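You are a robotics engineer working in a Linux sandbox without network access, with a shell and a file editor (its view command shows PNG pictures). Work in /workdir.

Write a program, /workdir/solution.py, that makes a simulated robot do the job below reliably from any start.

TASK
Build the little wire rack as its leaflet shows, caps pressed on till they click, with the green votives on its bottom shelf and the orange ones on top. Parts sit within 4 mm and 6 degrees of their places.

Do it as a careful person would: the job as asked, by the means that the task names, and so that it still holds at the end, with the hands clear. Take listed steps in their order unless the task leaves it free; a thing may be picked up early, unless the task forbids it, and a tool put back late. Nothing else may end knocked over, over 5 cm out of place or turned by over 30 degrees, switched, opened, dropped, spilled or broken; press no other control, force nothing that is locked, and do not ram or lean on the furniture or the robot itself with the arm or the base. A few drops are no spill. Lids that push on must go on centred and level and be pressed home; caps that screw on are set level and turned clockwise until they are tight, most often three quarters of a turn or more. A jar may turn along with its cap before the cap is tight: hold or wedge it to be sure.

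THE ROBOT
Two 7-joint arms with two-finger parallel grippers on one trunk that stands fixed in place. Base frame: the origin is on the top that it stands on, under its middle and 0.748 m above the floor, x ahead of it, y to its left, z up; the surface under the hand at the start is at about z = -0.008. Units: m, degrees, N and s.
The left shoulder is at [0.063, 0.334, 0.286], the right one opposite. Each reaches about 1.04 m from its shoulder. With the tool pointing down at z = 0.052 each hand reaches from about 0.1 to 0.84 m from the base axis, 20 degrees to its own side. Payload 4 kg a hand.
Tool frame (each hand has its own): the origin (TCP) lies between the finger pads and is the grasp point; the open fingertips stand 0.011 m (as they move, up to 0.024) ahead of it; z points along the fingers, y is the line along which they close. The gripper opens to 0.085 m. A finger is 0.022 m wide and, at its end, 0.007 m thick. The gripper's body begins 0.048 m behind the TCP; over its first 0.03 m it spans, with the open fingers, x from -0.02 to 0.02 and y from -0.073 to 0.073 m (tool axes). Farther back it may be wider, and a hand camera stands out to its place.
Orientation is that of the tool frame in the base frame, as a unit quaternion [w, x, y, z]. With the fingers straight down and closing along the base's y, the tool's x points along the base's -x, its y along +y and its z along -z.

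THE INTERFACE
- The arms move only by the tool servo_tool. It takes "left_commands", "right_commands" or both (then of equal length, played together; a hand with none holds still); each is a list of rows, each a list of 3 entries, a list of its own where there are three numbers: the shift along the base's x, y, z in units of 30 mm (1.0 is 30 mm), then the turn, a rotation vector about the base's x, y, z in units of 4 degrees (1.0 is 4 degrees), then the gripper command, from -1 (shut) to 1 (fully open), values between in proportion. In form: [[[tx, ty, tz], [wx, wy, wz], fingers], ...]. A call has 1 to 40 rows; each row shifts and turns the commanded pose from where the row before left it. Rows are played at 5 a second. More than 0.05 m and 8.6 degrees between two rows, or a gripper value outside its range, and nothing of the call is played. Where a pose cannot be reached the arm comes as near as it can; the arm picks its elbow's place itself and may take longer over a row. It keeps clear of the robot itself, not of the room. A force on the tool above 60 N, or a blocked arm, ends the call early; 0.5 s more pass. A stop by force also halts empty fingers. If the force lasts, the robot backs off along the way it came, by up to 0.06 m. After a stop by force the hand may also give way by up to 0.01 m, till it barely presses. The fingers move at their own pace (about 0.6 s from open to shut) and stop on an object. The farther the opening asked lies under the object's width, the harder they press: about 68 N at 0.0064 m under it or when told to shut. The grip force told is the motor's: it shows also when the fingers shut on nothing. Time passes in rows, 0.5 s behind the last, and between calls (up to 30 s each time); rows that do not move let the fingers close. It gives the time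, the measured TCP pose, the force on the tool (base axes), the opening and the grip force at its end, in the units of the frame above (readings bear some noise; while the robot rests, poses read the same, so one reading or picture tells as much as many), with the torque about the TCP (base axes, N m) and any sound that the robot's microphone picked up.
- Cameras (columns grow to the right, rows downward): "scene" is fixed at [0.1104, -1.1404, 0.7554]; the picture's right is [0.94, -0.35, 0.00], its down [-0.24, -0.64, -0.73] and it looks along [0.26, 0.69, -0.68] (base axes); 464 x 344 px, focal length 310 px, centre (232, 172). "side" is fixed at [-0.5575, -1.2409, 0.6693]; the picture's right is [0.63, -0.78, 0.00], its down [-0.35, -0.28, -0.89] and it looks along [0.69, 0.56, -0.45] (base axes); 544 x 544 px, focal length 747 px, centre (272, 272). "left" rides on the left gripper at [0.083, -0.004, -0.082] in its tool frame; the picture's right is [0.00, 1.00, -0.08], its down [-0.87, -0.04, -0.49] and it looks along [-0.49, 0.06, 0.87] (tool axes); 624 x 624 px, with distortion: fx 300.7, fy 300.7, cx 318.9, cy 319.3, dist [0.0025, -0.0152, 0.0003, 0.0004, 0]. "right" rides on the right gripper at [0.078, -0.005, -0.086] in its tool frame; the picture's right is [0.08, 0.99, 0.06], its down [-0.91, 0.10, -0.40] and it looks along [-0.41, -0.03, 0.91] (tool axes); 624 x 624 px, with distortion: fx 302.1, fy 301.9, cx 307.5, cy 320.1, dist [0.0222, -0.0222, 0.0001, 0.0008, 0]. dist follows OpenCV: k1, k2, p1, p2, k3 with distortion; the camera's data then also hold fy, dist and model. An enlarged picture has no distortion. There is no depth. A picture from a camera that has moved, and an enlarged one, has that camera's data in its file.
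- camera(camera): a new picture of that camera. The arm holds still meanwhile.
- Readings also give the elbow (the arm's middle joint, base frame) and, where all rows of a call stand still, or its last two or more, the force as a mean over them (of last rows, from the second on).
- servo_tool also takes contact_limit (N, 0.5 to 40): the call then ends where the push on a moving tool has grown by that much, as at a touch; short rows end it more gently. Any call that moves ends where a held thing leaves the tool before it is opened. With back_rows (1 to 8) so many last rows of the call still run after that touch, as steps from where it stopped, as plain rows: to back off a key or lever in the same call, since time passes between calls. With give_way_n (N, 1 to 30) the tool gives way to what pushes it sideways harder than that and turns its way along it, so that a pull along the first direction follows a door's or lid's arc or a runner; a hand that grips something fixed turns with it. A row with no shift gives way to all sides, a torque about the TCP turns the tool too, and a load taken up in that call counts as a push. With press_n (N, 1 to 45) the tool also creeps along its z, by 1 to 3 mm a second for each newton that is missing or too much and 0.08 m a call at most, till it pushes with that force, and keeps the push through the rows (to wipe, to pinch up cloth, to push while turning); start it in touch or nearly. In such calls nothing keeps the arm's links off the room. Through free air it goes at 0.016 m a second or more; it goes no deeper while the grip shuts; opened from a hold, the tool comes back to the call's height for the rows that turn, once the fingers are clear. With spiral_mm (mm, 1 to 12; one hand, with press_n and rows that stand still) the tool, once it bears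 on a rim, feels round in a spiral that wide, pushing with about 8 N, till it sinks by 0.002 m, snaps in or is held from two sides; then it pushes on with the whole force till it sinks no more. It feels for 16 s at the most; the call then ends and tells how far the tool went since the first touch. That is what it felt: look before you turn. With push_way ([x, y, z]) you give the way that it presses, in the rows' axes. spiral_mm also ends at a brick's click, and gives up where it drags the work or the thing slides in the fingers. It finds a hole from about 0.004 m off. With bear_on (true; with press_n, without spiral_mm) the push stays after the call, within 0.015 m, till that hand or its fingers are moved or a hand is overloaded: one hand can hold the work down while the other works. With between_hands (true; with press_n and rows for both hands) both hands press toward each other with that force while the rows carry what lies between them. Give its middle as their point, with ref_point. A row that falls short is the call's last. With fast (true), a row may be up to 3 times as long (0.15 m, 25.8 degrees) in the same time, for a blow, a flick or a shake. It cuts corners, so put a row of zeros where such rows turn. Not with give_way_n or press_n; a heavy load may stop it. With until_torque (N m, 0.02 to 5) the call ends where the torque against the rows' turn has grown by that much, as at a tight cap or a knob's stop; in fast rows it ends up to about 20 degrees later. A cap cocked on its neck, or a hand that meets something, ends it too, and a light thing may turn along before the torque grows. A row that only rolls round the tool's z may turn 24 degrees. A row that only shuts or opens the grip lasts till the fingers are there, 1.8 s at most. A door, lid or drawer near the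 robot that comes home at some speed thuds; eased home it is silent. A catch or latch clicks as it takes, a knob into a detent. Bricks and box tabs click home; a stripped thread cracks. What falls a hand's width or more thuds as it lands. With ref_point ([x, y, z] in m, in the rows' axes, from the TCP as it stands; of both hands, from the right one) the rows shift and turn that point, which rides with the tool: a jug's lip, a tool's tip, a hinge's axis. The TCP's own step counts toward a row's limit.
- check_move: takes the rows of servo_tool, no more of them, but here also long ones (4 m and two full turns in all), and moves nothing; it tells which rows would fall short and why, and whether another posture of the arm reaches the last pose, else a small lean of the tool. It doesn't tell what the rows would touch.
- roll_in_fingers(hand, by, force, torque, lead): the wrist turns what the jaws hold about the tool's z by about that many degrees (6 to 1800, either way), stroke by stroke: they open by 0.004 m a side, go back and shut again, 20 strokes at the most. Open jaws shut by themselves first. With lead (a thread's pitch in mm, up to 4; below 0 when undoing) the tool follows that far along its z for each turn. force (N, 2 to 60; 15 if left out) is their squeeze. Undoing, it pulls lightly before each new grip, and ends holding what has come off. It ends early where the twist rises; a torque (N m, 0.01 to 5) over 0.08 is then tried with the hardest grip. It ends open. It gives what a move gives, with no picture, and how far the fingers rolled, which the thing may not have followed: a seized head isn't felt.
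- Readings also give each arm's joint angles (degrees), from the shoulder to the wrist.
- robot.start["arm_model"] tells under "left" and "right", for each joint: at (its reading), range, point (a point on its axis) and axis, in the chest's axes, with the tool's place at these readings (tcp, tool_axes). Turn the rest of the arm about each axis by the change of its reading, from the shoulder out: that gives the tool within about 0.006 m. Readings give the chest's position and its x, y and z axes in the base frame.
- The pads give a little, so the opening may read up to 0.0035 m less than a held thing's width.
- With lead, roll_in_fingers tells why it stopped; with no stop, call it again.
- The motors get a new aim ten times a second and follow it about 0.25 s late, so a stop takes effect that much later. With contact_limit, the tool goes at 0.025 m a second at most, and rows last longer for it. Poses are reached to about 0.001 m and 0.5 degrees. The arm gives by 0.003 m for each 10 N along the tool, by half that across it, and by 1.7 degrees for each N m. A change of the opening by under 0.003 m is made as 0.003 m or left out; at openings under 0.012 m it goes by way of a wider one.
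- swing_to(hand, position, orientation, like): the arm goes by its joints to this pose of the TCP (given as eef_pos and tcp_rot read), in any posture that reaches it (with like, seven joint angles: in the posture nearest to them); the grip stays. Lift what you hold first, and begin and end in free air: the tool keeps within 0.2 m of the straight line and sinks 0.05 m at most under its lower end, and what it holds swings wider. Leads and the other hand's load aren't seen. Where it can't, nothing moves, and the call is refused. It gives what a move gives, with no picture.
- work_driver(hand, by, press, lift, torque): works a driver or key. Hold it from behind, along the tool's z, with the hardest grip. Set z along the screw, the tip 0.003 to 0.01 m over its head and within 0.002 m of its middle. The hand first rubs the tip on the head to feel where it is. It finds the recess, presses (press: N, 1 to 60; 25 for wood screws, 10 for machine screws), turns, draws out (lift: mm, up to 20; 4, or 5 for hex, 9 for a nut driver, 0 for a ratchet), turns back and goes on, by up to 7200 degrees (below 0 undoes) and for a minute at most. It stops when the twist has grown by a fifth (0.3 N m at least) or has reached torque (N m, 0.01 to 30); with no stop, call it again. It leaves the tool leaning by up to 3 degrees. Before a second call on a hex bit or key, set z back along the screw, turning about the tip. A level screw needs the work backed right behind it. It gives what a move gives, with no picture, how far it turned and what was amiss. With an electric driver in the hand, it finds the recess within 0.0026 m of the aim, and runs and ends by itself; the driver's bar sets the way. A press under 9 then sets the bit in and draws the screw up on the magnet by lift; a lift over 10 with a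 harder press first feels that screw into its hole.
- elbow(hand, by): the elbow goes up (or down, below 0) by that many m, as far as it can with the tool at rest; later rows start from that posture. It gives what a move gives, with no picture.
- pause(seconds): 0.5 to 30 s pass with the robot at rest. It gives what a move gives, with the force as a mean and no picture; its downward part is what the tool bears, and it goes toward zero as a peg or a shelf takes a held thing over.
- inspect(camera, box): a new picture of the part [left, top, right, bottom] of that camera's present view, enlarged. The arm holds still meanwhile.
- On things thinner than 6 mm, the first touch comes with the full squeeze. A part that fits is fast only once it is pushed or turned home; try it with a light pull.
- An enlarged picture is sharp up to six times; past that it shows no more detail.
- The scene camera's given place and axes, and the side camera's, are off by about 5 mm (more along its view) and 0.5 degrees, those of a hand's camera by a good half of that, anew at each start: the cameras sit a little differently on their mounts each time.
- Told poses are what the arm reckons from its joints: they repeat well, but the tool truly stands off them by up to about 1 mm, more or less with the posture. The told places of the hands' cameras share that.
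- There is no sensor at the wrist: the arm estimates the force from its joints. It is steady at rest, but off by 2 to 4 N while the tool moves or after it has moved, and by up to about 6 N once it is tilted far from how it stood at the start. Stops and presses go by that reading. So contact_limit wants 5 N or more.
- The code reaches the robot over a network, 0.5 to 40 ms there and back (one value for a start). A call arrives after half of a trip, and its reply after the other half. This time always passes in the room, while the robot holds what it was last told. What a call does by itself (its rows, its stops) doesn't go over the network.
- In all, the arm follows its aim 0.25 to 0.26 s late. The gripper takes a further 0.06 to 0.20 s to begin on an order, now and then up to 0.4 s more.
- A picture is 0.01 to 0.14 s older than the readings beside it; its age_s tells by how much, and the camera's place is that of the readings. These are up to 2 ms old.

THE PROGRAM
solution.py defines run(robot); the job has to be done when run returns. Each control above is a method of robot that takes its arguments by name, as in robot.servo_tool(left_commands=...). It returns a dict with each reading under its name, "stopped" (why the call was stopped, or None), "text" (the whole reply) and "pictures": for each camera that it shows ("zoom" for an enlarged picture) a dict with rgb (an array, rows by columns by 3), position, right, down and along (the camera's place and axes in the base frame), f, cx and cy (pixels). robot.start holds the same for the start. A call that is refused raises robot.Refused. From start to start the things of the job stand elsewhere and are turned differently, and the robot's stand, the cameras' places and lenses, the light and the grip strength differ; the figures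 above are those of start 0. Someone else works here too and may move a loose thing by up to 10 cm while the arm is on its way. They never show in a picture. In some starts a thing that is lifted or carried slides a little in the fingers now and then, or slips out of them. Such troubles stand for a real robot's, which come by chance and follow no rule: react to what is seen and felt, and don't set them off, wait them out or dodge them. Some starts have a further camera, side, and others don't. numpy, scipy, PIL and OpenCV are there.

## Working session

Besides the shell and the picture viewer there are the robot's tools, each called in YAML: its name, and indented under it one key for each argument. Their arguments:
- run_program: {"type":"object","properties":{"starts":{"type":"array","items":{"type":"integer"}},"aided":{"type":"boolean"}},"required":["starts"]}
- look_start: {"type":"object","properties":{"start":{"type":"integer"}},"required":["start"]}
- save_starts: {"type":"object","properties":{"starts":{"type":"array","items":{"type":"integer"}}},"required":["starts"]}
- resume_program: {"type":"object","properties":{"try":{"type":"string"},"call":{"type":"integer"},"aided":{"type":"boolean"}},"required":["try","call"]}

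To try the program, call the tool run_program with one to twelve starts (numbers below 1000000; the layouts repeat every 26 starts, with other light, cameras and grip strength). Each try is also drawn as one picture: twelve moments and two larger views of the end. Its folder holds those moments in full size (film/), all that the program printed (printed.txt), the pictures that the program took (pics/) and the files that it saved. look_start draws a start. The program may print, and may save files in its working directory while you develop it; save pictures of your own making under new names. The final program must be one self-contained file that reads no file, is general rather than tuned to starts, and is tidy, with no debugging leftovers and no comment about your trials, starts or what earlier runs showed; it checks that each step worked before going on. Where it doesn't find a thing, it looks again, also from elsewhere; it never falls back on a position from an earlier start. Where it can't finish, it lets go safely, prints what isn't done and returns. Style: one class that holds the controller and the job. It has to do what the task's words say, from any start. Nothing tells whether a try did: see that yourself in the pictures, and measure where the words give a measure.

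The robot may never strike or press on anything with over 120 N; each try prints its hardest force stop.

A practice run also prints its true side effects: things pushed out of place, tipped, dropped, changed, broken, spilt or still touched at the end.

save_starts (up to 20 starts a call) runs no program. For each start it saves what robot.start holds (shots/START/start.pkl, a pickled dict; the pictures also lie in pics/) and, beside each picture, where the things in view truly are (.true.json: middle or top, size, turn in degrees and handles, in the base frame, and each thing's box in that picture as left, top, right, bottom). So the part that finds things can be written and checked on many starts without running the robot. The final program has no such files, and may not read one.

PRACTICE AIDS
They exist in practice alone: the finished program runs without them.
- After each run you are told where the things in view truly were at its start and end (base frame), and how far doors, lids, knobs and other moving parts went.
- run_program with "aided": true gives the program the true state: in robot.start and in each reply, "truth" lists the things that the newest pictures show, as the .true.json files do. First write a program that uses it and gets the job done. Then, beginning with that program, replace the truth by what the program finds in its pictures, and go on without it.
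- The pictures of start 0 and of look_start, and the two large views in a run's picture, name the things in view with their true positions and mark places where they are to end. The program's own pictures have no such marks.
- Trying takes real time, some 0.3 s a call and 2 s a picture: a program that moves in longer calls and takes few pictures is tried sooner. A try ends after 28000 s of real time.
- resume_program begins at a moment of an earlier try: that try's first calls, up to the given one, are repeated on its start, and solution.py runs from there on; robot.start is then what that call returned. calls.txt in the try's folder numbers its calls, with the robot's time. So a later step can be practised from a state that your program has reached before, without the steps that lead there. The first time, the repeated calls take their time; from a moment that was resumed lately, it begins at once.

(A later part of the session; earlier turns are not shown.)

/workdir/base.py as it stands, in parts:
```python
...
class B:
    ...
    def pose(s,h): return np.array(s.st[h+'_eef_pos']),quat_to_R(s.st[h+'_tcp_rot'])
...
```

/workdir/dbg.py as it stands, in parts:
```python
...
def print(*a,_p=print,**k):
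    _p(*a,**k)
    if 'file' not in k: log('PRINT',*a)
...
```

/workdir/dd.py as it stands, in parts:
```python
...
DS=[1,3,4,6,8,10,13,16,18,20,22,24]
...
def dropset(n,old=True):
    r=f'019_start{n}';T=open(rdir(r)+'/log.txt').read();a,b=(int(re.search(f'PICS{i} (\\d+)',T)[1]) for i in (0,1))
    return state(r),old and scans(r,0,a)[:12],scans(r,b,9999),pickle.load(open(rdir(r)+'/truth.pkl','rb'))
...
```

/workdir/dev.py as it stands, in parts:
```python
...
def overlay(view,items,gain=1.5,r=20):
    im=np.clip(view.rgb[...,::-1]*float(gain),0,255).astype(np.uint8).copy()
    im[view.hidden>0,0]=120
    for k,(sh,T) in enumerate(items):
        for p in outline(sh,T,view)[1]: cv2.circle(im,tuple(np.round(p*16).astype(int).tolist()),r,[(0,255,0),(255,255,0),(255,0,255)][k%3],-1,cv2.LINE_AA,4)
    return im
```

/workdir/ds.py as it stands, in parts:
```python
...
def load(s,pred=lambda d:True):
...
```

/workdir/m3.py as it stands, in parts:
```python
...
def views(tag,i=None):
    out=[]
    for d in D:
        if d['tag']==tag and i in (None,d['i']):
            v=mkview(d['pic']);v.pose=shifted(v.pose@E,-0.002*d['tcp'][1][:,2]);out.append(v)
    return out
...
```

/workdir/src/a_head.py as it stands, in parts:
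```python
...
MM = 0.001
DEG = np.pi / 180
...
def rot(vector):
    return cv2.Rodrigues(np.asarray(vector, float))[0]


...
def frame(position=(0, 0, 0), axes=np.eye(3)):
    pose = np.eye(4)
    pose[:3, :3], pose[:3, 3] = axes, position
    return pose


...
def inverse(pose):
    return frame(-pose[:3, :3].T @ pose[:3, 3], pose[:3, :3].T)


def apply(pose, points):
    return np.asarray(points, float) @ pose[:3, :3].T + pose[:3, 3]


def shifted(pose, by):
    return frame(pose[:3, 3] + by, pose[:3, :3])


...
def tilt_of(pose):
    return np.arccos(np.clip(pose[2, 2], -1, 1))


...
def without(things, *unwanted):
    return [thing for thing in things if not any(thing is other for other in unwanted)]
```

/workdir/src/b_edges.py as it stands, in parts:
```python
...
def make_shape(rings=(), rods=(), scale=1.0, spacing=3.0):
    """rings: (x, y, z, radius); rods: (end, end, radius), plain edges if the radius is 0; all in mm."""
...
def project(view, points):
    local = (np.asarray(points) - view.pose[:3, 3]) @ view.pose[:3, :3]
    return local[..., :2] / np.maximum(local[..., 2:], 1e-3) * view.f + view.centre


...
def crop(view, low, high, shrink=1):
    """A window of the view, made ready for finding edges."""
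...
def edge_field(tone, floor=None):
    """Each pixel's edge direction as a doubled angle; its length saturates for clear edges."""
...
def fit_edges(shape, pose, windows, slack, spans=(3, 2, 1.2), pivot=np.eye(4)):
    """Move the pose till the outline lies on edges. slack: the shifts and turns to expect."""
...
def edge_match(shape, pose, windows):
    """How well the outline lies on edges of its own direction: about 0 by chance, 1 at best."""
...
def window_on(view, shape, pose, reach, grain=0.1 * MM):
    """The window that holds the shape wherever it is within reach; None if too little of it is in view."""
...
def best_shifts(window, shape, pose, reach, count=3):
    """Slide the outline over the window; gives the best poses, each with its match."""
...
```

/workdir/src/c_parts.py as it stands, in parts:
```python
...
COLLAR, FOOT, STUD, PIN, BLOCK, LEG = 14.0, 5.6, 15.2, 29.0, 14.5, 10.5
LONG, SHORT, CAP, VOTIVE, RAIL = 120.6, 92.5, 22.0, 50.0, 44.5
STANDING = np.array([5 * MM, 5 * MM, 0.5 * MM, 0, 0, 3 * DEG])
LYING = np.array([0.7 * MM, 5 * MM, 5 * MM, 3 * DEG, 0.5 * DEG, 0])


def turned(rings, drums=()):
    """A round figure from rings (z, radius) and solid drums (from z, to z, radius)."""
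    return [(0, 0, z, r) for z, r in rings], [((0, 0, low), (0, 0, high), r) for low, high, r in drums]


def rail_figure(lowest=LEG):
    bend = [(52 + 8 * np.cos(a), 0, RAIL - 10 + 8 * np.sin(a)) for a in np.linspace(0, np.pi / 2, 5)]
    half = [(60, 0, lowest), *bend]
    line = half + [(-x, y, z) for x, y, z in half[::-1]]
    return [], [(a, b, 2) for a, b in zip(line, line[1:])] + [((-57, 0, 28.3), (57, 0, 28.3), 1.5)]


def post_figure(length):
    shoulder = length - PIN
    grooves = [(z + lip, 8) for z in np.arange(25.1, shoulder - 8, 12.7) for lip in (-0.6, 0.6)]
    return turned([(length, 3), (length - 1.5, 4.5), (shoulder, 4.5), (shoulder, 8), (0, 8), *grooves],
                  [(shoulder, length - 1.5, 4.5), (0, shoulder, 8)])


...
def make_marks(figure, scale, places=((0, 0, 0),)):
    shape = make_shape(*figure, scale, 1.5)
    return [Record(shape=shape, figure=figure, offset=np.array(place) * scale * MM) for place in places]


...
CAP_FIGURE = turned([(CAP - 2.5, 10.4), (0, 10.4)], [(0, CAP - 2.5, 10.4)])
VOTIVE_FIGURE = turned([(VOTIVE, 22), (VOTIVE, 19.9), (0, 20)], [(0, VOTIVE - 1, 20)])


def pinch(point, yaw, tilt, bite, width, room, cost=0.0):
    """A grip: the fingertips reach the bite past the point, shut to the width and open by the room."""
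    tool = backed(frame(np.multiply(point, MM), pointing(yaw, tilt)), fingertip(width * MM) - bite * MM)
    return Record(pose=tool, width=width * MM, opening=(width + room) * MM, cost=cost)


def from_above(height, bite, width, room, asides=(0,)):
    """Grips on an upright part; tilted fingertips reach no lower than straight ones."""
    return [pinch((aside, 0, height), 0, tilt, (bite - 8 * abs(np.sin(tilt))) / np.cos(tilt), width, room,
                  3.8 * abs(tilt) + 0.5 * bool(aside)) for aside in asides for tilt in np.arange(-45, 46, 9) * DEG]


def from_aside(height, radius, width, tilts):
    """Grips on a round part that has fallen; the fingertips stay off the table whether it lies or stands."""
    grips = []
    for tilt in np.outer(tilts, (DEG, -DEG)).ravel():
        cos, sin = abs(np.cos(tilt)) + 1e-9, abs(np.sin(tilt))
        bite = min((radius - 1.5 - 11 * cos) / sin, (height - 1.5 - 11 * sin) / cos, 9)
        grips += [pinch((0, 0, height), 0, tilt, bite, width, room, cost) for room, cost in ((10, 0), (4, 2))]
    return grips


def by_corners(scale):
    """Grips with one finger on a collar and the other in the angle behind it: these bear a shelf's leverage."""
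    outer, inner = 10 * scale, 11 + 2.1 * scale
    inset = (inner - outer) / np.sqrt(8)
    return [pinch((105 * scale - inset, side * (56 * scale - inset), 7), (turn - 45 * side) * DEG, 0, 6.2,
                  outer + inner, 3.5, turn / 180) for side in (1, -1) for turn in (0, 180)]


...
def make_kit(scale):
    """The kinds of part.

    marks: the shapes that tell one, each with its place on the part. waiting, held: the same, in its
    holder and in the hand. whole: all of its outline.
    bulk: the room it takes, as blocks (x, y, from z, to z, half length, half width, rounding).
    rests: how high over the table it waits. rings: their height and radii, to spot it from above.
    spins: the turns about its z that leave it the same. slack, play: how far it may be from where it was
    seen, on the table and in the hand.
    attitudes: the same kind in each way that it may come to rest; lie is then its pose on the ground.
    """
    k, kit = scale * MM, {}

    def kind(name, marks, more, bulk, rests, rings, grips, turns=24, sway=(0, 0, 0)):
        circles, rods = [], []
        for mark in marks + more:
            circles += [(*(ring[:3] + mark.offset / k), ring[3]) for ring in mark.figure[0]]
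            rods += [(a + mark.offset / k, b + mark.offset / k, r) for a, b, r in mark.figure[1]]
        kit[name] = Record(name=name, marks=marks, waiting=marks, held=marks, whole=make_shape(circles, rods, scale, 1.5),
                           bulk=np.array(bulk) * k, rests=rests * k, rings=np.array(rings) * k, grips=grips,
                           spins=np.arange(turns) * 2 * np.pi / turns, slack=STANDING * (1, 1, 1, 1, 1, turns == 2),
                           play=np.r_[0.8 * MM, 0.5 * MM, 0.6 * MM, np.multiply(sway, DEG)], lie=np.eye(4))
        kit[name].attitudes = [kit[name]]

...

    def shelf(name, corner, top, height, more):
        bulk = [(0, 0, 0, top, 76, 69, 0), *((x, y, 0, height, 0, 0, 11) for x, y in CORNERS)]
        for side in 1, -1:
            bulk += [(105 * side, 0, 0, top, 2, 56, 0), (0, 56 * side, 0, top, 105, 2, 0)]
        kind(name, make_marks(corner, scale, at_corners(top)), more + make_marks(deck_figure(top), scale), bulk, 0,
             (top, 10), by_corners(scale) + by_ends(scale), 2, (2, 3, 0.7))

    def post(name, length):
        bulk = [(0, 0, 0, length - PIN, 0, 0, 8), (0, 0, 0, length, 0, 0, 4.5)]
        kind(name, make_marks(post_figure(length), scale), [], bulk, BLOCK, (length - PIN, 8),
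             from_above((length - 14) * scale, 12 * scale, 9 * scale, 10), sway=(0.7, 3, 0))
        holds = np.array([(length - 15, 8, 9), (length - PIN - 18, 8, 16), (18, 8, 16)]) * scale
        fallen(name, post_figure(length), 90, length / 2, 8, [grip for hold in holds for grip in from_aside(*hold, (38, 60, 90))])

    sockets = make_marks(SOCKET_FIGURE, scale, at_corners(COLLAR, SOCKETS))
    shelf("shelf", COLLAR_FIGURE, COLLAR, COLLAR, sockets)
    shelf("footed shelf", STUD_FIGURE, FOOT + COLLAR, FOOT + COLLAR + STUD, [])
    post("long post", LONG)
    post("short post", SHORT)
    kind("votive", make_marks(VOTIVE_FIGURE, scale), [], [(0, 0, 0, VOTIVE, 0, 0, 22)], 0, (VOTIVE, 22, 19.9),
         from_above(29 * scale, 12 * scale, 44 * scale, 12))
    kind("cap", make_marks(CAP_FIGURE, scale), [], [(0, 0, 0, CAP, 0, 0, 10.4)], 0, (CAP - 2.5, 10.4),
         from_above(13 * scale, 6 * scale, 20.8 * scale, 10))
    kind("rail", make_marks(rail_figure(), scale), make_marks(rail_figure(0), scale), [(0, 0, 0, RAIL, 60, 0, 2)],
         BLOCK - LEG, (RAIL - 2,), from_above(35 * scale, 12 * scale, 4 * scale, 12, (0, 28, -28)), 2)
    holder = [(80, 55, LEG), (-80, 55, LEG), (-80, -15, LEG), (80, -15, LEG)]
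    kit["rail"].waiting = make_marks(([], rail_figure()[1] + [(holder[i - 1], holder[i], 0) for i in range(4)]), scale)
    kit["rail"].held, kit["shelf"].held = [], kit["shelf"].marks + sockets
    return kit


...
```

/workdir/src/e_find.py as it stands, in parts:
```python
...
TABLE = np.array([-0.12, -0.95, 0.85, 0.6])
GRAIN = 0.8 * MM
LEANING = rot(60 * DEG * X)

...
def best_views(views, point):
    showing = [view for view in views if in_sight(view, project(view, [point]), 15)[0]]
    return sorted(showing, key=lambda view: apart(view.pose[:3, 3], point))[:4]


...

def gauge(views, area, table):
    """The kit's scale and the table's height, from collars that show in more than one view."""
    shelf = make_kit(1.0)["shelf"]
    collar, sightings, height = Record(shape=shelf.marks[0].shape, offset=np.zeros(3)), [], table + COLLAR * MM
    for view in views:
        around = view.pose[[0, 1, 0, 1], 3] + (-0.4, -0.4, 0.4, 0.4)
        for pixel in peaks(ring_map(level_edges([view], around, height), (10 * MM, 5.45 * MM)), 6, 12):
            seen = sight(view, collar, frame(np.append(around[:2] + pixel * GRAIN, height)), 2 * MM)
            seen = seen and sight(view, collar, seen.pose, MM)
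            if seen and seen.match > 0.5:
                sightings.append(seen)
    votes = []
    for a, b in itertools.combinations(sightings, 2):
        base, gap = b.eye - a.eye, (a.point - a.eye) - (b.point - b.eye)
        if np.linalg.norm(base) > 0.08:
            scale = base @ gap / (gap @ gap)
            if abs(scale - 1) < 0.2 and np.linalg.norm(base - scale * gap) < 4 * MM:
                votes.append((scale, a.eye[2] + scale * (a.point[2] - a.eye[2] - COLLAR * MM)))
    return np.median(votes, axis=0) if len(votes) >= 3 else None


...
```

View /workdir/v/d0.png

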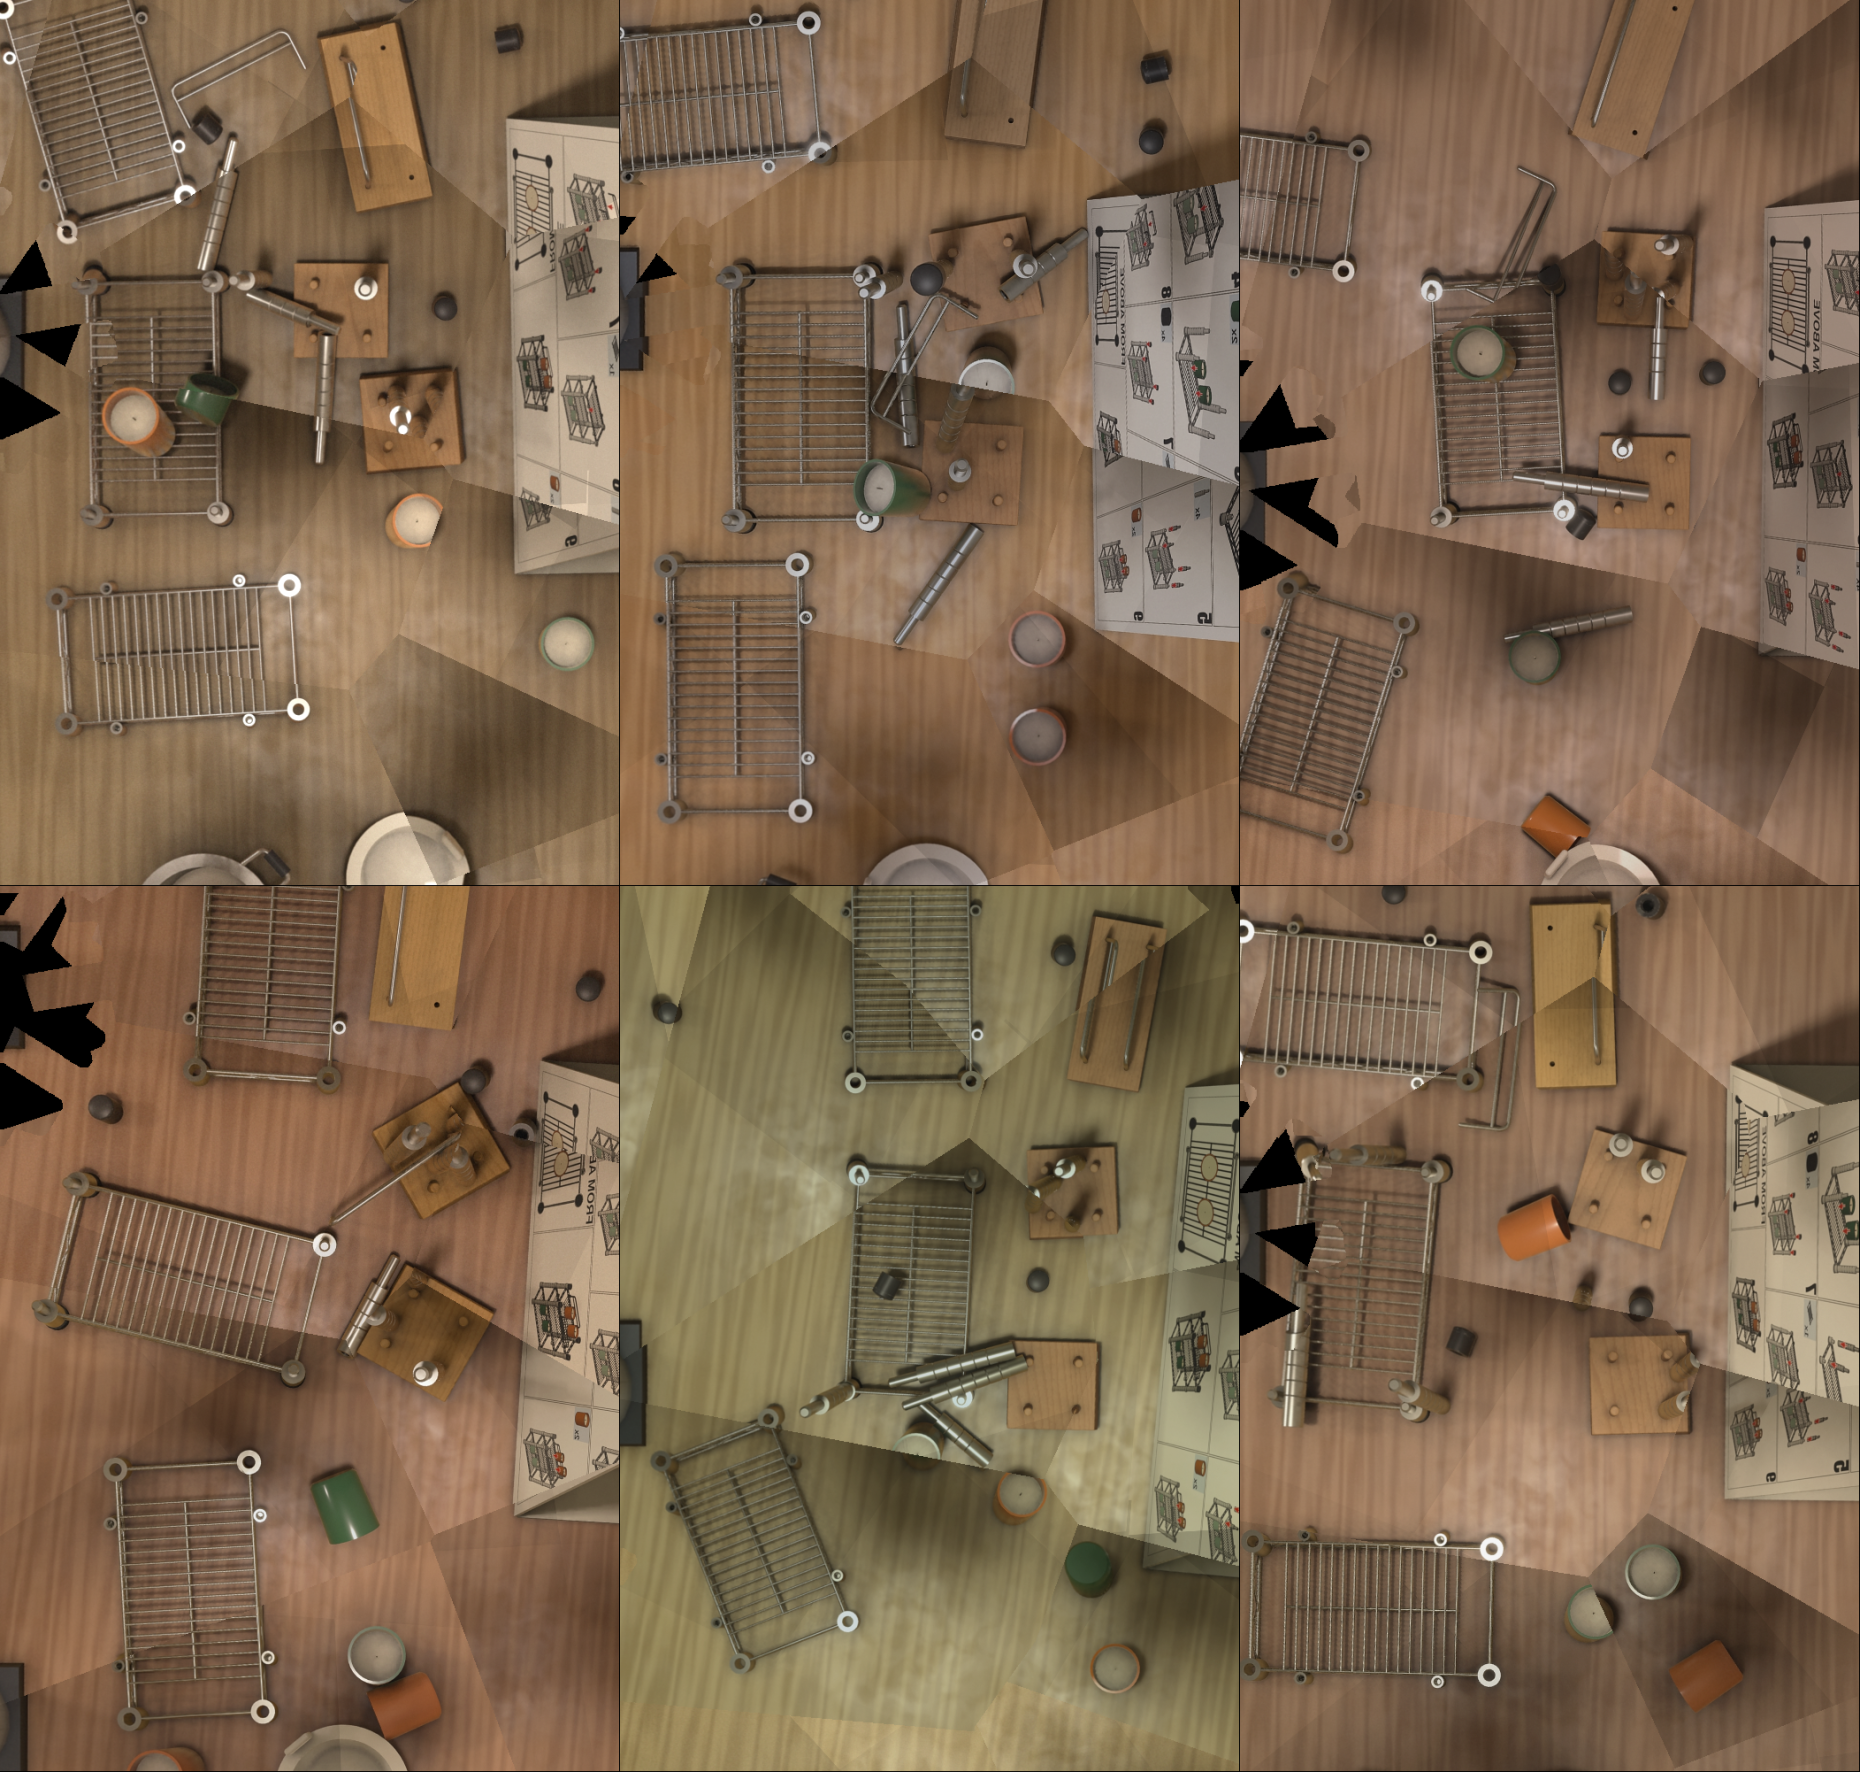

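```bash
cd /workdir && cat > d1.py <<'E'
from dd import *
ims=[]
for n,px in [(1,[(508,38),(206,125)]),(10,[(1462-1240,1340-886),(1650-1240,905-886)]),(8,[(886-620,1284-886)])]:
    S,_,V,T=dropset(n,0);c=S.rack.pose[:3,3]
    for u,v in px:
        p=np.array([.1+u*.56/620,c[1]-.36+v*.8/886,S.table+.012]);B=best_views(V,p)
        for w in (B*3)[:3]:
            x,y=project(w,p);im=cv2.getRectSubPix(w.rgb,(90,90),(float(x),float(y)));ims.append(cv2.resize(np.clip((im[...,::-1]/255.)**.6*330,0,255).astype(np.uint8),(300,300),interpolation=cv2.INTER_CUBIC))
cv2.imwrite('v/a.png',np.hstack([np.vstack(ims[i:i+3]) for i in range(0,15,3)]))
E
python d1.py
```

```text
(no output)
```

View /workdir/v/a.png

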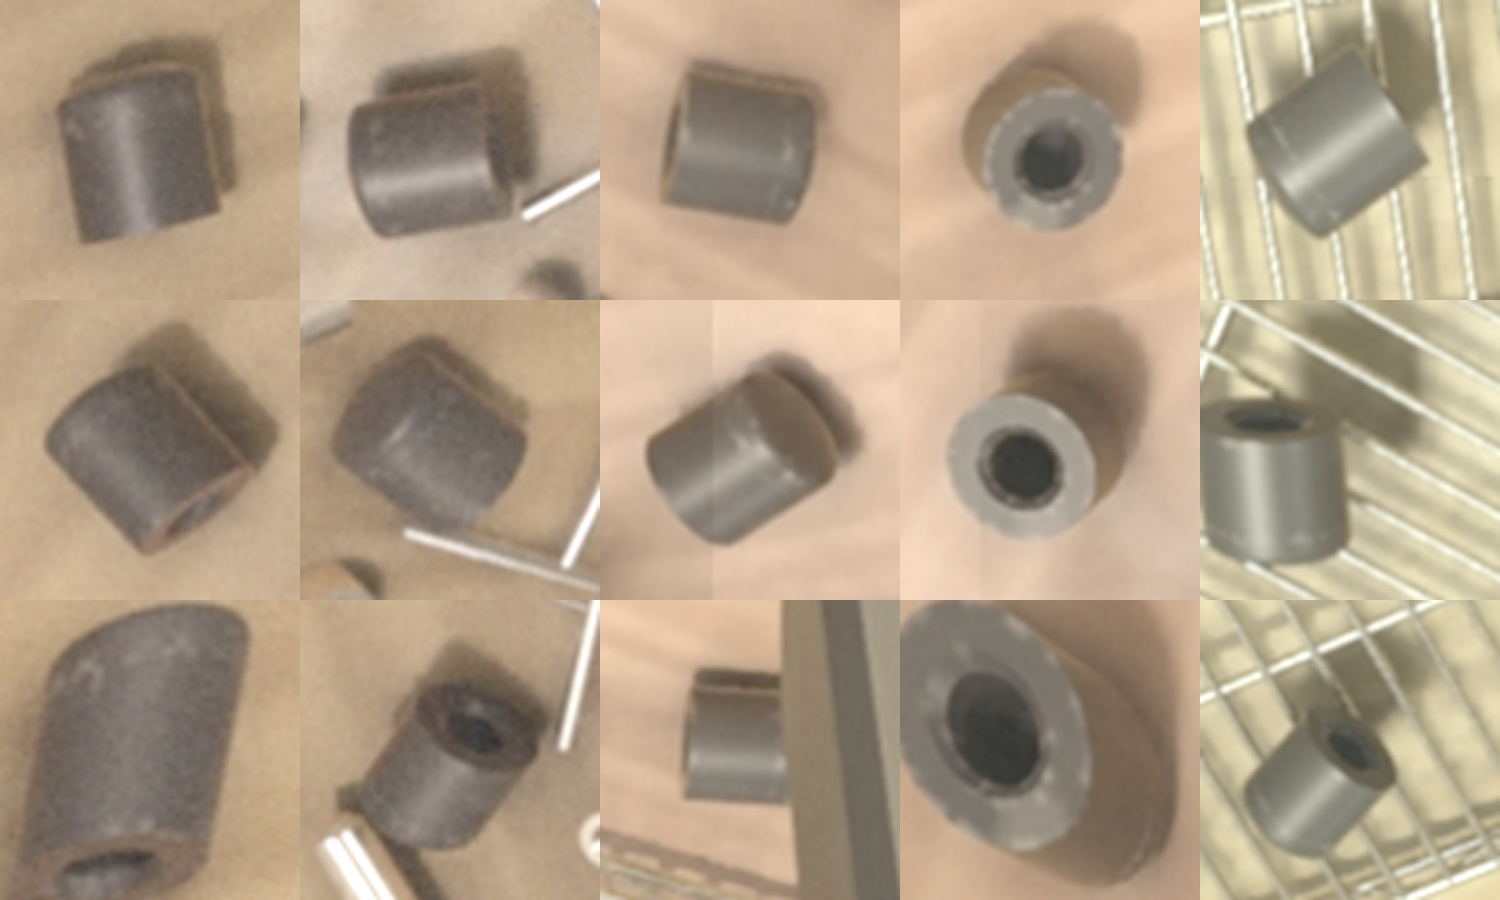

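```bash
cd /workdir && python - <<'E'
p='src/c_parts.py';s=open(p).read()
s=s.replace("LYING = np.array([0.7 * MM, 5 * MM, 5 * MM, 3 * DEG, 0.5 * DEG, 0])\n","FALLEN = np.array([3 * MM, 3 * MM, 3 * MM, 1 * DEG, 3 * DEG, 0])\n")
s=s.replace("(shoulder, 8), (0, 8), *grooves]","(shoulder, 8), (0, 8), (0, 5), *grooves]")
s=s.replace('''VOTIVE_FIGURE = turned([(VOTIVE, 22), (VOTIVE, 19.9), (0, 20)], [(0, VOTIVE - 1, 20)])
''','''VOTIVE_FIGURE = turned([(VOTIVE, 22), (VOTIVE, 19.9), (0, 20)], [(z, z + 9.8, 20.2 + z / 25) for z in range(0, 50, 10)])
DOME = [(x, 0, CAP + 0.2 - x * x / 40) for x in (-9, -3, 3, 9)]
FALLEN_CAP_FIGURE = CAP_FIGURE[0] + [(0, 0, 0, 5.1)], CAP_FIGURE[1] + [(a, b, 0) for a, b in zip(DOME, DOME[1:])]
''')
a=s.index("def from_aside");b=s.index("def by_corners")
s=s[:a]+'''def from_aside(heights, width):
    """Grips on a round part from all sides, for when it has fallen; the deeper and the wider open, the better."""
    return [pinch((0, 0, height), 0, tilt * DEG, bite, width, room, (8 - bite) / 6 + (10 - room) / 4)
            for height, tilt, bite, room in itertools.product(heights, range(-165, 181, 15), (8, 5, 2, -1, -3), (10, 4))]


'''+s[b:]
a=s.index("        kit[name].attitudes = [kit[name]]");b=s.index("    def shelf(name")
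s=s[:a]+'''
    def fallen(name, figure, size, grips):
        marks = make_marks(figure, scale)
        changes = dict(marks=marks, waiting=marks, held=marks, whole=marks[0].shape, rests=0.0, grips=grips, slack=FALLEN,
                       sparse=make_shape(*figure, scale, size / 12), size=size * k, middle=kit[name].bulk[-1, 3] / 2 * Z)
        kit[name].fallen = Record(**{**vars(kit[name]), **changes})

'''+s[b:]
s=s.replace(", lie=np.eye(4))",", fallen=None)")
a=s.index("        holds = np.array(");b=s.index("    sockets = make_marks")
s=s[:a]+'''        fallen(name, post_figure(length), length / 2, from_aside([(length - 14) * scale], 9 * scale)
               + from_aside(np.arange(length - PIN - 12, 9, -17) * scale, 16 * scale))

'''+s[b:]
s=s.replace("from_above(13 * scale, 6 * scale, 20.8 * scale, 10))","from_above(11 * scale, 8 * scale, 20.8 * scale, 10))")
s=s.replace("from_above(35 * scale, 12 * scale, 4 * scale, 12, (0, 28, -28)), 2)","""from_above(35 * scale, 19 * scale, 4 * scale, 12, (0, 28, -28)), 2)
    fallen("votive", VOTIVE_FIGURE, 28, from_aside(np.array([39, 25, 11]) * scale, 43 * scale))
    fallen("cap", FALLEN_CAP_FIGURE, 16, from_aside([10 * scale], 20.8 * scale))
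    fallen("rail", rail_figure(0), 60, [])""")
s=s.replace("    attitudes: the same kind in each way that it may come to rest; lie is then its pose on the ground.\n","    fallen: the same kind when it lies about anyhow.\n")
open(p,'w').write(s)

p='src/e_find.py';s=open(p).read()
s=s.replace('''def gauge(views, area, table):''','''def tumbled(kind, tilts):
    """Axes for a part in all headings at each of the tilts, close enough that its ends are never far off."""
    for tilt in np.multiply(tilts, DEG):
        count = int(max(np.sin(tilt), len(kind.spins) == 2) * 2 * np.pi * kind.size / (3 * MM)) + 1
        yield from (rot(yaw * Z) @ rot(tilt * X) for yaw in np.arange(count) * 2 * np.pi / count)


def guesses_near(view, kind, ground, tilts):
    """The poses of a fallen part over a cell of the ground that look likeliest in one view."""
    per_metre = view.f / apply(inverse(view.pose), ground + 0.025 * Z)[2]
    middle, margin = project(view, ground + 0.025 * Z), (CELL + 1.6 * kind.size) * per_metre
    window, found = crop(view, middle - margin, middle + margin, int(MM * per_metre + 0.5) or 1), []
    window.field, window.per_metre = edge_field(window.tone), per_metre * window.f / view.f
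    for axes in tumbled(kind, tilts):
        lowest = (kind.sparse.at @ axes[2]).min()
        pose = frame(ground - axes @ kind.middle * (1, 1, 0) + (5 * MM - lowest) * Z, axes)
        found += best_shifts(window, kind.sparse, pose, 0.65 * CELL, 1)
    return sorted(found, key=lambda guess: -guess[0])[:8]


def confirm(views, kind, pose):
    """Fit a guess from the first view to all the views; gives the part, with how well it matches."""
    way = apply(pose, kind.middle) - views[0].pose[:3, 3]
    rough = [window for view in views if (window := window_on(view, kind.sparse, pose, 0.025, MM))]
    pose = max((shifted(pose, way * lower * MM / abs(way[2])) for lower in range(-30, 13, 3)),
               key=lambda pose: edge_match(kind.sparse, pose, rough))
    slack = np.r_[[5 * MM] * 3, 10 * DEG, 10 * DEG, 10 * DEG * (len(kind.spins) == 2)]
    pose = fit_edges(kind.sparse, pose, rough, slack, (3, 3, 2, 1.2), frame(kind.middle))
    fine = [window for view in views if (window := window_on(view, kind.whole, pose, 3 * MM))]
    pose = fit_edges(kind.whole, pose, fine, slack, (2, 1.2), frame(kind.middle))
    matches = sorted([edge_match(kind.whole, pose, [window]) for window in fine] + [0.15])
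    return Record(kind=kind, pose=pose, match=np.mean(matches[-2:]), views=views)


def seek(views, kind, cells, tilts):
    """Parts of a kind that lie anyhow over the cells; the best matches come first."""
    guesses = []
    for ground in cells:
        for view in best_views(views, ground)[:1]:
            guesses += [(*guess, view) for guess in guesses_near(view, kind, ground, tilts)]
    return sorted((confirm([view] + without(best_views(views, apply(pose, kind.middle)), view)[:2], kind, pose)
                   for _, pose, view in sorted(guesses, key=lambda guess: -guess[0])[:120]), key=lambda part: -part.match)


def gauge(views, area, table):''').replace("GRAIN = 0.8 * MM\n","GRAIN, CELL = 0.8 * MM, 0.07\n")
open(p,'w').write(s)
E
cat > d2.py <<'E'
from dd import *
cv2.setNumThreads(1)
# near-truth test: all tilts on the nearest cell
for n in map(int,sys.argv[1:]):
    S,_,V,T=dropset(n,0);ims=[]
    for t in T:
        name=t['name'].replace('guard ','').replace('green ','').replace('orange ','');c=np.array(t['centre'])
        if 'shelf' in name or (t.get('tilt',0)<4 and abs(c[2]-S.table-S.kit[name].rests-S.kit[name].fallen.middle[2])<.004): continue
        k=S.kit[name].fallen;g=np.r_[np.round(c[:2]/CELL)*CELL,S.table];t0=time.time()
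        R=seek(V,k,[g],range(0,181,10));p=R[0]
        print(n,name[:4],'tilt',t.get('tilt',0),'z %.0f'%((c[2]-S.table)/MM),'->',round(tilt_of(p.pose)/DEG),((apply(p.pose,k.middle)-c)/MM).round(),'m %.2f'%p.match,len(p.views),'%.1fs'%(time.time()-t0),flush=True)
E
(python d2.py 1 3 4 6 8 10 > /tmp/a.txt & python d2.py 13 16 18 20 22 24 > /tmp/b.txt; wait); cat /tmp/a.txt /tmp/b.txt | sed 's/  */ /g;s/\. / /g;s/\.]/]/' | paste - -
```

```text
1 long tilt 101 z 15 -> 19 [67 -1 58] m 0.21 3 6.1s	1 long tilt 90 z 8 -> 161 [16 69 42] m 0.17 3 5.8s
1 shor tilt 0 z 46 -> 167 [-23 2 26] m 0.25 3 4.2s	1 shor tilt 70 z 23 -> 12 [-52 -29 65] m 0.21 3 4.4s
1 rail tilt 90 z 2 -> 106 [-2 0 -1] m 0.70 3 7.1s	1 voti tilt 89 z 41 -> 16 [-52 24 1] m 0.61 3 1.6s
1 voti tilt 0 z 45 -> 1 [ 0 -0 0] m 0.88 3 1.6s	3 long tilt 90 z 8 -> 159 [-8 31 52] m 0.22 3 5.8s
3 long tilt 90 z 9 -> 9 [15 -6 69] m 0.15 3 7.0s	3 long tilt 13 z 79 -> 160 [ 2 46 3] m 0.18 3 6.2s
3 shor tilt 0 z 49 -> 170 [42 -2 -3] m 0.32 3 4.3s	3 shor tilt 109 z 20 -> 179 [-28 -4 45] m 0.32 3 4.9s
3 rail tilt 99 z 22 -> 166 [-45 9 -2] m 0.63 3 7.1s	3 voti tilt 34 z 33 -> 150 [-2 -2 -3] m 0.64 3 1.8s
4 long tilt 86 z 25 -> 171 [ 37 -34 8] m 0.33 3 5.9s	4 long tilt 90 z 7 -> 162 [46 0 47] m 0.22 3 6.3s
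4 shor tilt 81 z 14 -> 9 [ 15 -63 45] m 0.29 3 4.9s	4 rail tilt 90 z 13 -> 89 [-1 2 -4] m 0.65 3 7.3s
4 voti tilt 0 z 43 -> 13 [ 5 4 -2] m 0.67 3 1.7s	4 voti tilt 88 z 20 -> 88 [-0 0 -1] m 0.75 3 1.9s
6 shor tilt 90 z 8 -> 9 [-42 -59 78] m 0.29 3 5.8s	6 rail tilt 8 z 31 -> 2 [-11 9 -2] m 0.57 3 8.9s
6 voti tilt 88 z 22 -> 88 [ 1 0 -1] m 0.76 3 2.0s	8 long tilt 84 z 26 -> 8 [ 1 4 34] m 0.35 3 6.4s
8 long tilt 90 z 26 -> 8 [13 20 34] m 0.35 3 6.0s	8 shor tilt 0 z 62 -> 158 [-48 14 -14] m 0.36 3 4.2s
8 shor tilt 90 z 7 -> 18 [31 10 28] m 0.25 3 4.3s	8 voti tilt 180 z 23 -> 178 [ 1 -1 0] m 0.79 3 1.6s
10 long tilt 0 z 63 -> 162 [ 15 -10 27] m 0.24 3 6.2s	10 long tilt 90 z 29 -> 29 [10 35 21] m 0.21 3 3.6s
10 shor tilt 0 z 48 -> 20 [ 53 8 -21] m 0.33 3 5.2s	10 shor tilt 0 z 48 -> 150 [ 4 2 24] m 0.30 3 4.1s
10 rail tilt 111 z 9 -> 127 [4 1 4] m 0.67 3 7.7s	10 voti tilt 88 z 22 -> 87 [-0 1 1] m 0.78 3 1.9s
13 long tilt 90 z 8 -> 170 [-31 -25 55] m 0.22 3 5.5s	13 long tilt 92 z 20 -> 161 [-19 29 30] m 0.27 3 5.4s
13 shor tilt 90 z 28 -> 20 [26 22 19] m 0.35 3 4.4s	13 rail tilt 68 z 10 -> 61 [-1 -0 0] m 0.69 3 6.7s
16 long tilt 90 z 7 -> 29 [-34 -13 97] m 0.23 3 6.8s	16 shor tilt 0 z 46 -> 172 [-2 -3 -3] m 0.45 3 4.9s
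16 rail tilt 90 z 10 -> 95 [-3 -3 -0] m 0.73 3 7.4s	16 voti tilt 88 z 21 -> 88 [-2 -0 -1] m 0.68 3 1.9s
16 voti tilt 88 z 21 -> 89 [-1 -1 -2] m 0.81 3 1.8s	18 long tilt 90 z 27 -> 151 [57 35 5] m 0.25 3 4.5s
18 shor tilt 90 z 21 -> 77 [ 13 26 -13] m 0.28 3 4.0s	18 shor tilt 90 z 27 -> 151 [ 29 27 -10] m 0.28 3 4.1s
18 rail tilt 91 z 15 -> 91 [ 2 -0 -1] m 0.58 3 7.2s	18 voti tilt 68 z 26 -> 67 [ 1 -1 -1] m 0.66 3 1.8s
20 long tilt 90 z 8 -> 169 [ 69 -14 64] m 0.21 3 5.6s	20 long tilt 0 z 76 -> 168 [-2 -6 -4] m 0.42 3 6.5s
20 shor tilt 90 z 8 -> 167 [-40 -33 30] m 0.24 3 4.1s	20 shor tilt 90 z 21 -> 164 [ 43 -57 31] m 0.33 3 4.3s
20 voti tilt 88 z 20 -> 89 [ 1 0 -1] m 0.68 3 1.8s	22 shor tilt 90 z 8 -> 160 [-36 -57 56] m 0.25 3 4.3s
22 shor tilt 90 z 8 -> 160 [ -6 -14 56] m 0.25 3 4.3s	22 voti tilt 44 z 39 -> 43 [ 0 -0 -2] m 0.78 3 1.7s
22 voti tilt 88 z 41 -> 89 [-0 -1 0] m 0.69 3 1.7s	24 long tilt 90 z 8 -> 166 [ 1 -23 70] m 0.23 3 6.4s
24 shor tilt 0 z 44 -> 174 [-1 -2 5] m 0.42 3 4.4s	24 shor tilt 90 z 8 -> 169 [-24 25 72] m 0.26 3 4.8s
24 voti tilt 88 z 20 -> 88 [ 1 -2 1] m 0.74 3 1.7s	
```

```bash
cd /workdir && python - <<'E'
p='src/c_parts.py';s=open(p).read()
s=s.replace('''def post_figure(length):
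    shoulder = length - PIN
    grooves = [(z + lip, 8) for z in np.arange(25.1, shoulder - 8, 12.7) for lip in (-0.6, 0.6)]''','''def post_figure(length, lips=(-0.6, 0.6)):
    shoulder = length - PIN
    grooves = [(z + lip, 8) for z in np.arange(25.1, shoulder - 8, 12.7) for lip in lips]''')
s=s.replace("fallen(name, post_figure(length), length / 2","fallen(name, post_figure(length, ()), length / 2").replace("size / 12)","size / 16)")
open(p,'w').write(s)
s=open('d2.py').read()
s=s.replace("        print(n,name","        ims.append(show(p))\n        print(n,name").replace("if 'shelf' in name or","if os.environ.get('K','') not in name or 'shelf' in name or")+"    pickle.dump(ims,open(f'/tmp/ims{n}.pkl','wb'))\n"
open('d2.py','w').write(s)
open('dd.py','a').write('''
def show(p,i=0):
    v=p.views[i];c=project(v,apply(p.pose,p.kind.middle));h=max(p.kind.size*2700,50);z=150/h
    w=Record(rgb=cv2.warpAffine(v.rgb,np.c_[z*np.eye(2),150-z*c],(300,300),flags=cv2.INTER_CUBIC),pose=v.pose,f=v.f*z,centre=v.centre*z+150-z*c,hidden=np.zeros((300,300),np.uint8))
    im=overlay(w,[(p.kind.sparse,p.pose)],120/np.median(w.rgb.max(2)),14);cv2.putText(im,'%.2f %d'%(p.match,tilt_of(p.pose)/DEG),(3,14),0,.5,(0,255,255));return im
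def sheet(ims,cols=8,size=235):
    ims=[cv2.resize(i,(size,size),interpolation=cv2.INTER_AREA) for i in ims];ims+=[ims[0]*0]*(-len(ims)%cols)
    cv2.imwrite('v/a.png',np.vstack([np.hstack(ims[i:i+cols]) for i in range(0,len(ims),cols)]))
''')
E
cat > d2.sh <<'E'
(python $1 1 3 4 6 8 10 > /tmp/a.txt & python $1 13 16 18 20 22 24 > /tmp/b.txt; wait); cat /tmp/a.txt /tmp/b.txt | sed 's/  */ /g;s/\. / /g;s/\.]/]/' | paste - -
python -c "
from dd import *
sheet(sum([pickle.load(open(f'/tmp/ims{n}.pkl','rb')) for n in DS],[]))"
E
K=post sh d2.sh d2.py
```

```text
1 long tilt 101 z 15 -> 86 [-0 -7 6] m 0.45 3 4.6s	1 long tilt 90 z 8 -> 90 [-56 34 6] m 0.25 3 4.0s
1 shor tilt 0 z 46 -> 9 [-23 2 17] m 0.26 3 3.5s	1 shor tilt 70 z 23 -> 88 [ -3 -3 -18] m 0.28 3 3.4s
3 long tilt 90 z 8 -> 83 [ 4 -22 -2] m 0.34 3 4.2s	3 long tilt 90 z 9 -> 93 [-0 -4 18] m 0.42 3 4.4s
3 long tilt 13 z 79 -> 10 [ 2 48 -10] m 0.16 3 4.3s	3 shor tilt 0 z 49 -> 161 [36 -0 5] m 0.27 3 3.3s
3 shor tilt 109 z 20 -> 109 [-1 -0 1] m 0.56 3 3.7s	4 long tilt 86 z 25 -> 11 [-9 15 59] m 0.17 3 3.7s
4 long tilt 90 z 7 -> 101 [2 3 6] m 0.32 3 3.5s	4 shor tilt 81 z 14 -> 119 [-19 3 20] m 0.21 3 3.3s
6 shor tilt 90 z 8 -> 20 [-15 10 50] m 0.24 3 4.1s	8 long tilt 84 z 26 -> 101 [-28 -38 29] m 0.29 3 3.8s
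8 long tilt 90 z 26 -> 101 [-16 -22 29] m 0.29 3 4.1s	8 shor tilt 0 z 62 -> 158 [-39 8 14] m 0.21 3 3.2s
8 shor tilt 90 z 7 -> 24 [65 41 22] m 0.28 3 3.5s	10 long tilt 0 z 63 -> 86 [-44 38 -16] m 0.23 3 3.9s
10 long tilt 90 z 29 -> 79 [ 2 -4 -22] m 0.37 3 2.7s	10 shor tilt 0 z 48 -> 160 [ 54 9 -22] m 0.27 3 4.1s
10 shor tilt 0 z 48 -> 144 [-43 5 20] m 0.25 3 3.1s	13 long tilt 90 z 8 -> 95 [0 2 1] m 0.44 3 4.0s
13 long tilt 92 z 20 -> 81 [ 3 -2 9] m 0.42 3 3.8s	13 shor tilt 90 z 28 -> 21 [31 20 36] m 0.35 3 3.2s
16 long tilt 90 z 7 -> 71 [-57 -32 66] m 0.29 3 4.4s	16 shor tilt 0 z 46 -> 31 [-38 -38 15] m 0.35 3 3.8s
18 long tilt 90 z 27 -> 20 [15 26 22] m 0.35 3 2.9s	18 shor tilt 90 z 21 -> 88 [ 3 30 -8] m 0.38 3 3.2s
18 shor tilt 90 z 27 -> 96 [-6 6 10] m 0.46 3 3.1s	20 long tilt 90 z 8 -> 102 [ 0 -7 36] m 0.31 3 3.7s
20 long tilt 0 z 76 -> 159 [ -3 -13 -8] m 0.29 3 4.0s	20 shor tilt 90 z 8 -> 101 [ 2 -5 8] m 0.49 3 2.9s
20 shor tilt 90 z 21 -> 92 [ 45 -11 -9] m 0.29 3 3.0s	22 shor tilt 90 z 8 -> 95 [ 2 -2 -4] m 0.48 3 3.1s
22 shor tilt 90 z 8 -> 95 [32 41 -4] m 0.48 3 3.8s	24 long tilt 90 z 8 -> 89 [-0 -4 -4] m 0.40 3 4.6s
24 shor tilt 0 z 44 -> 9 [-0 -7 -1] m 0.32 3 3.3s	24 shor tilt 90 z 8 -> 100 [ 6 35 -4] m 0.33 3 3.2s
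```

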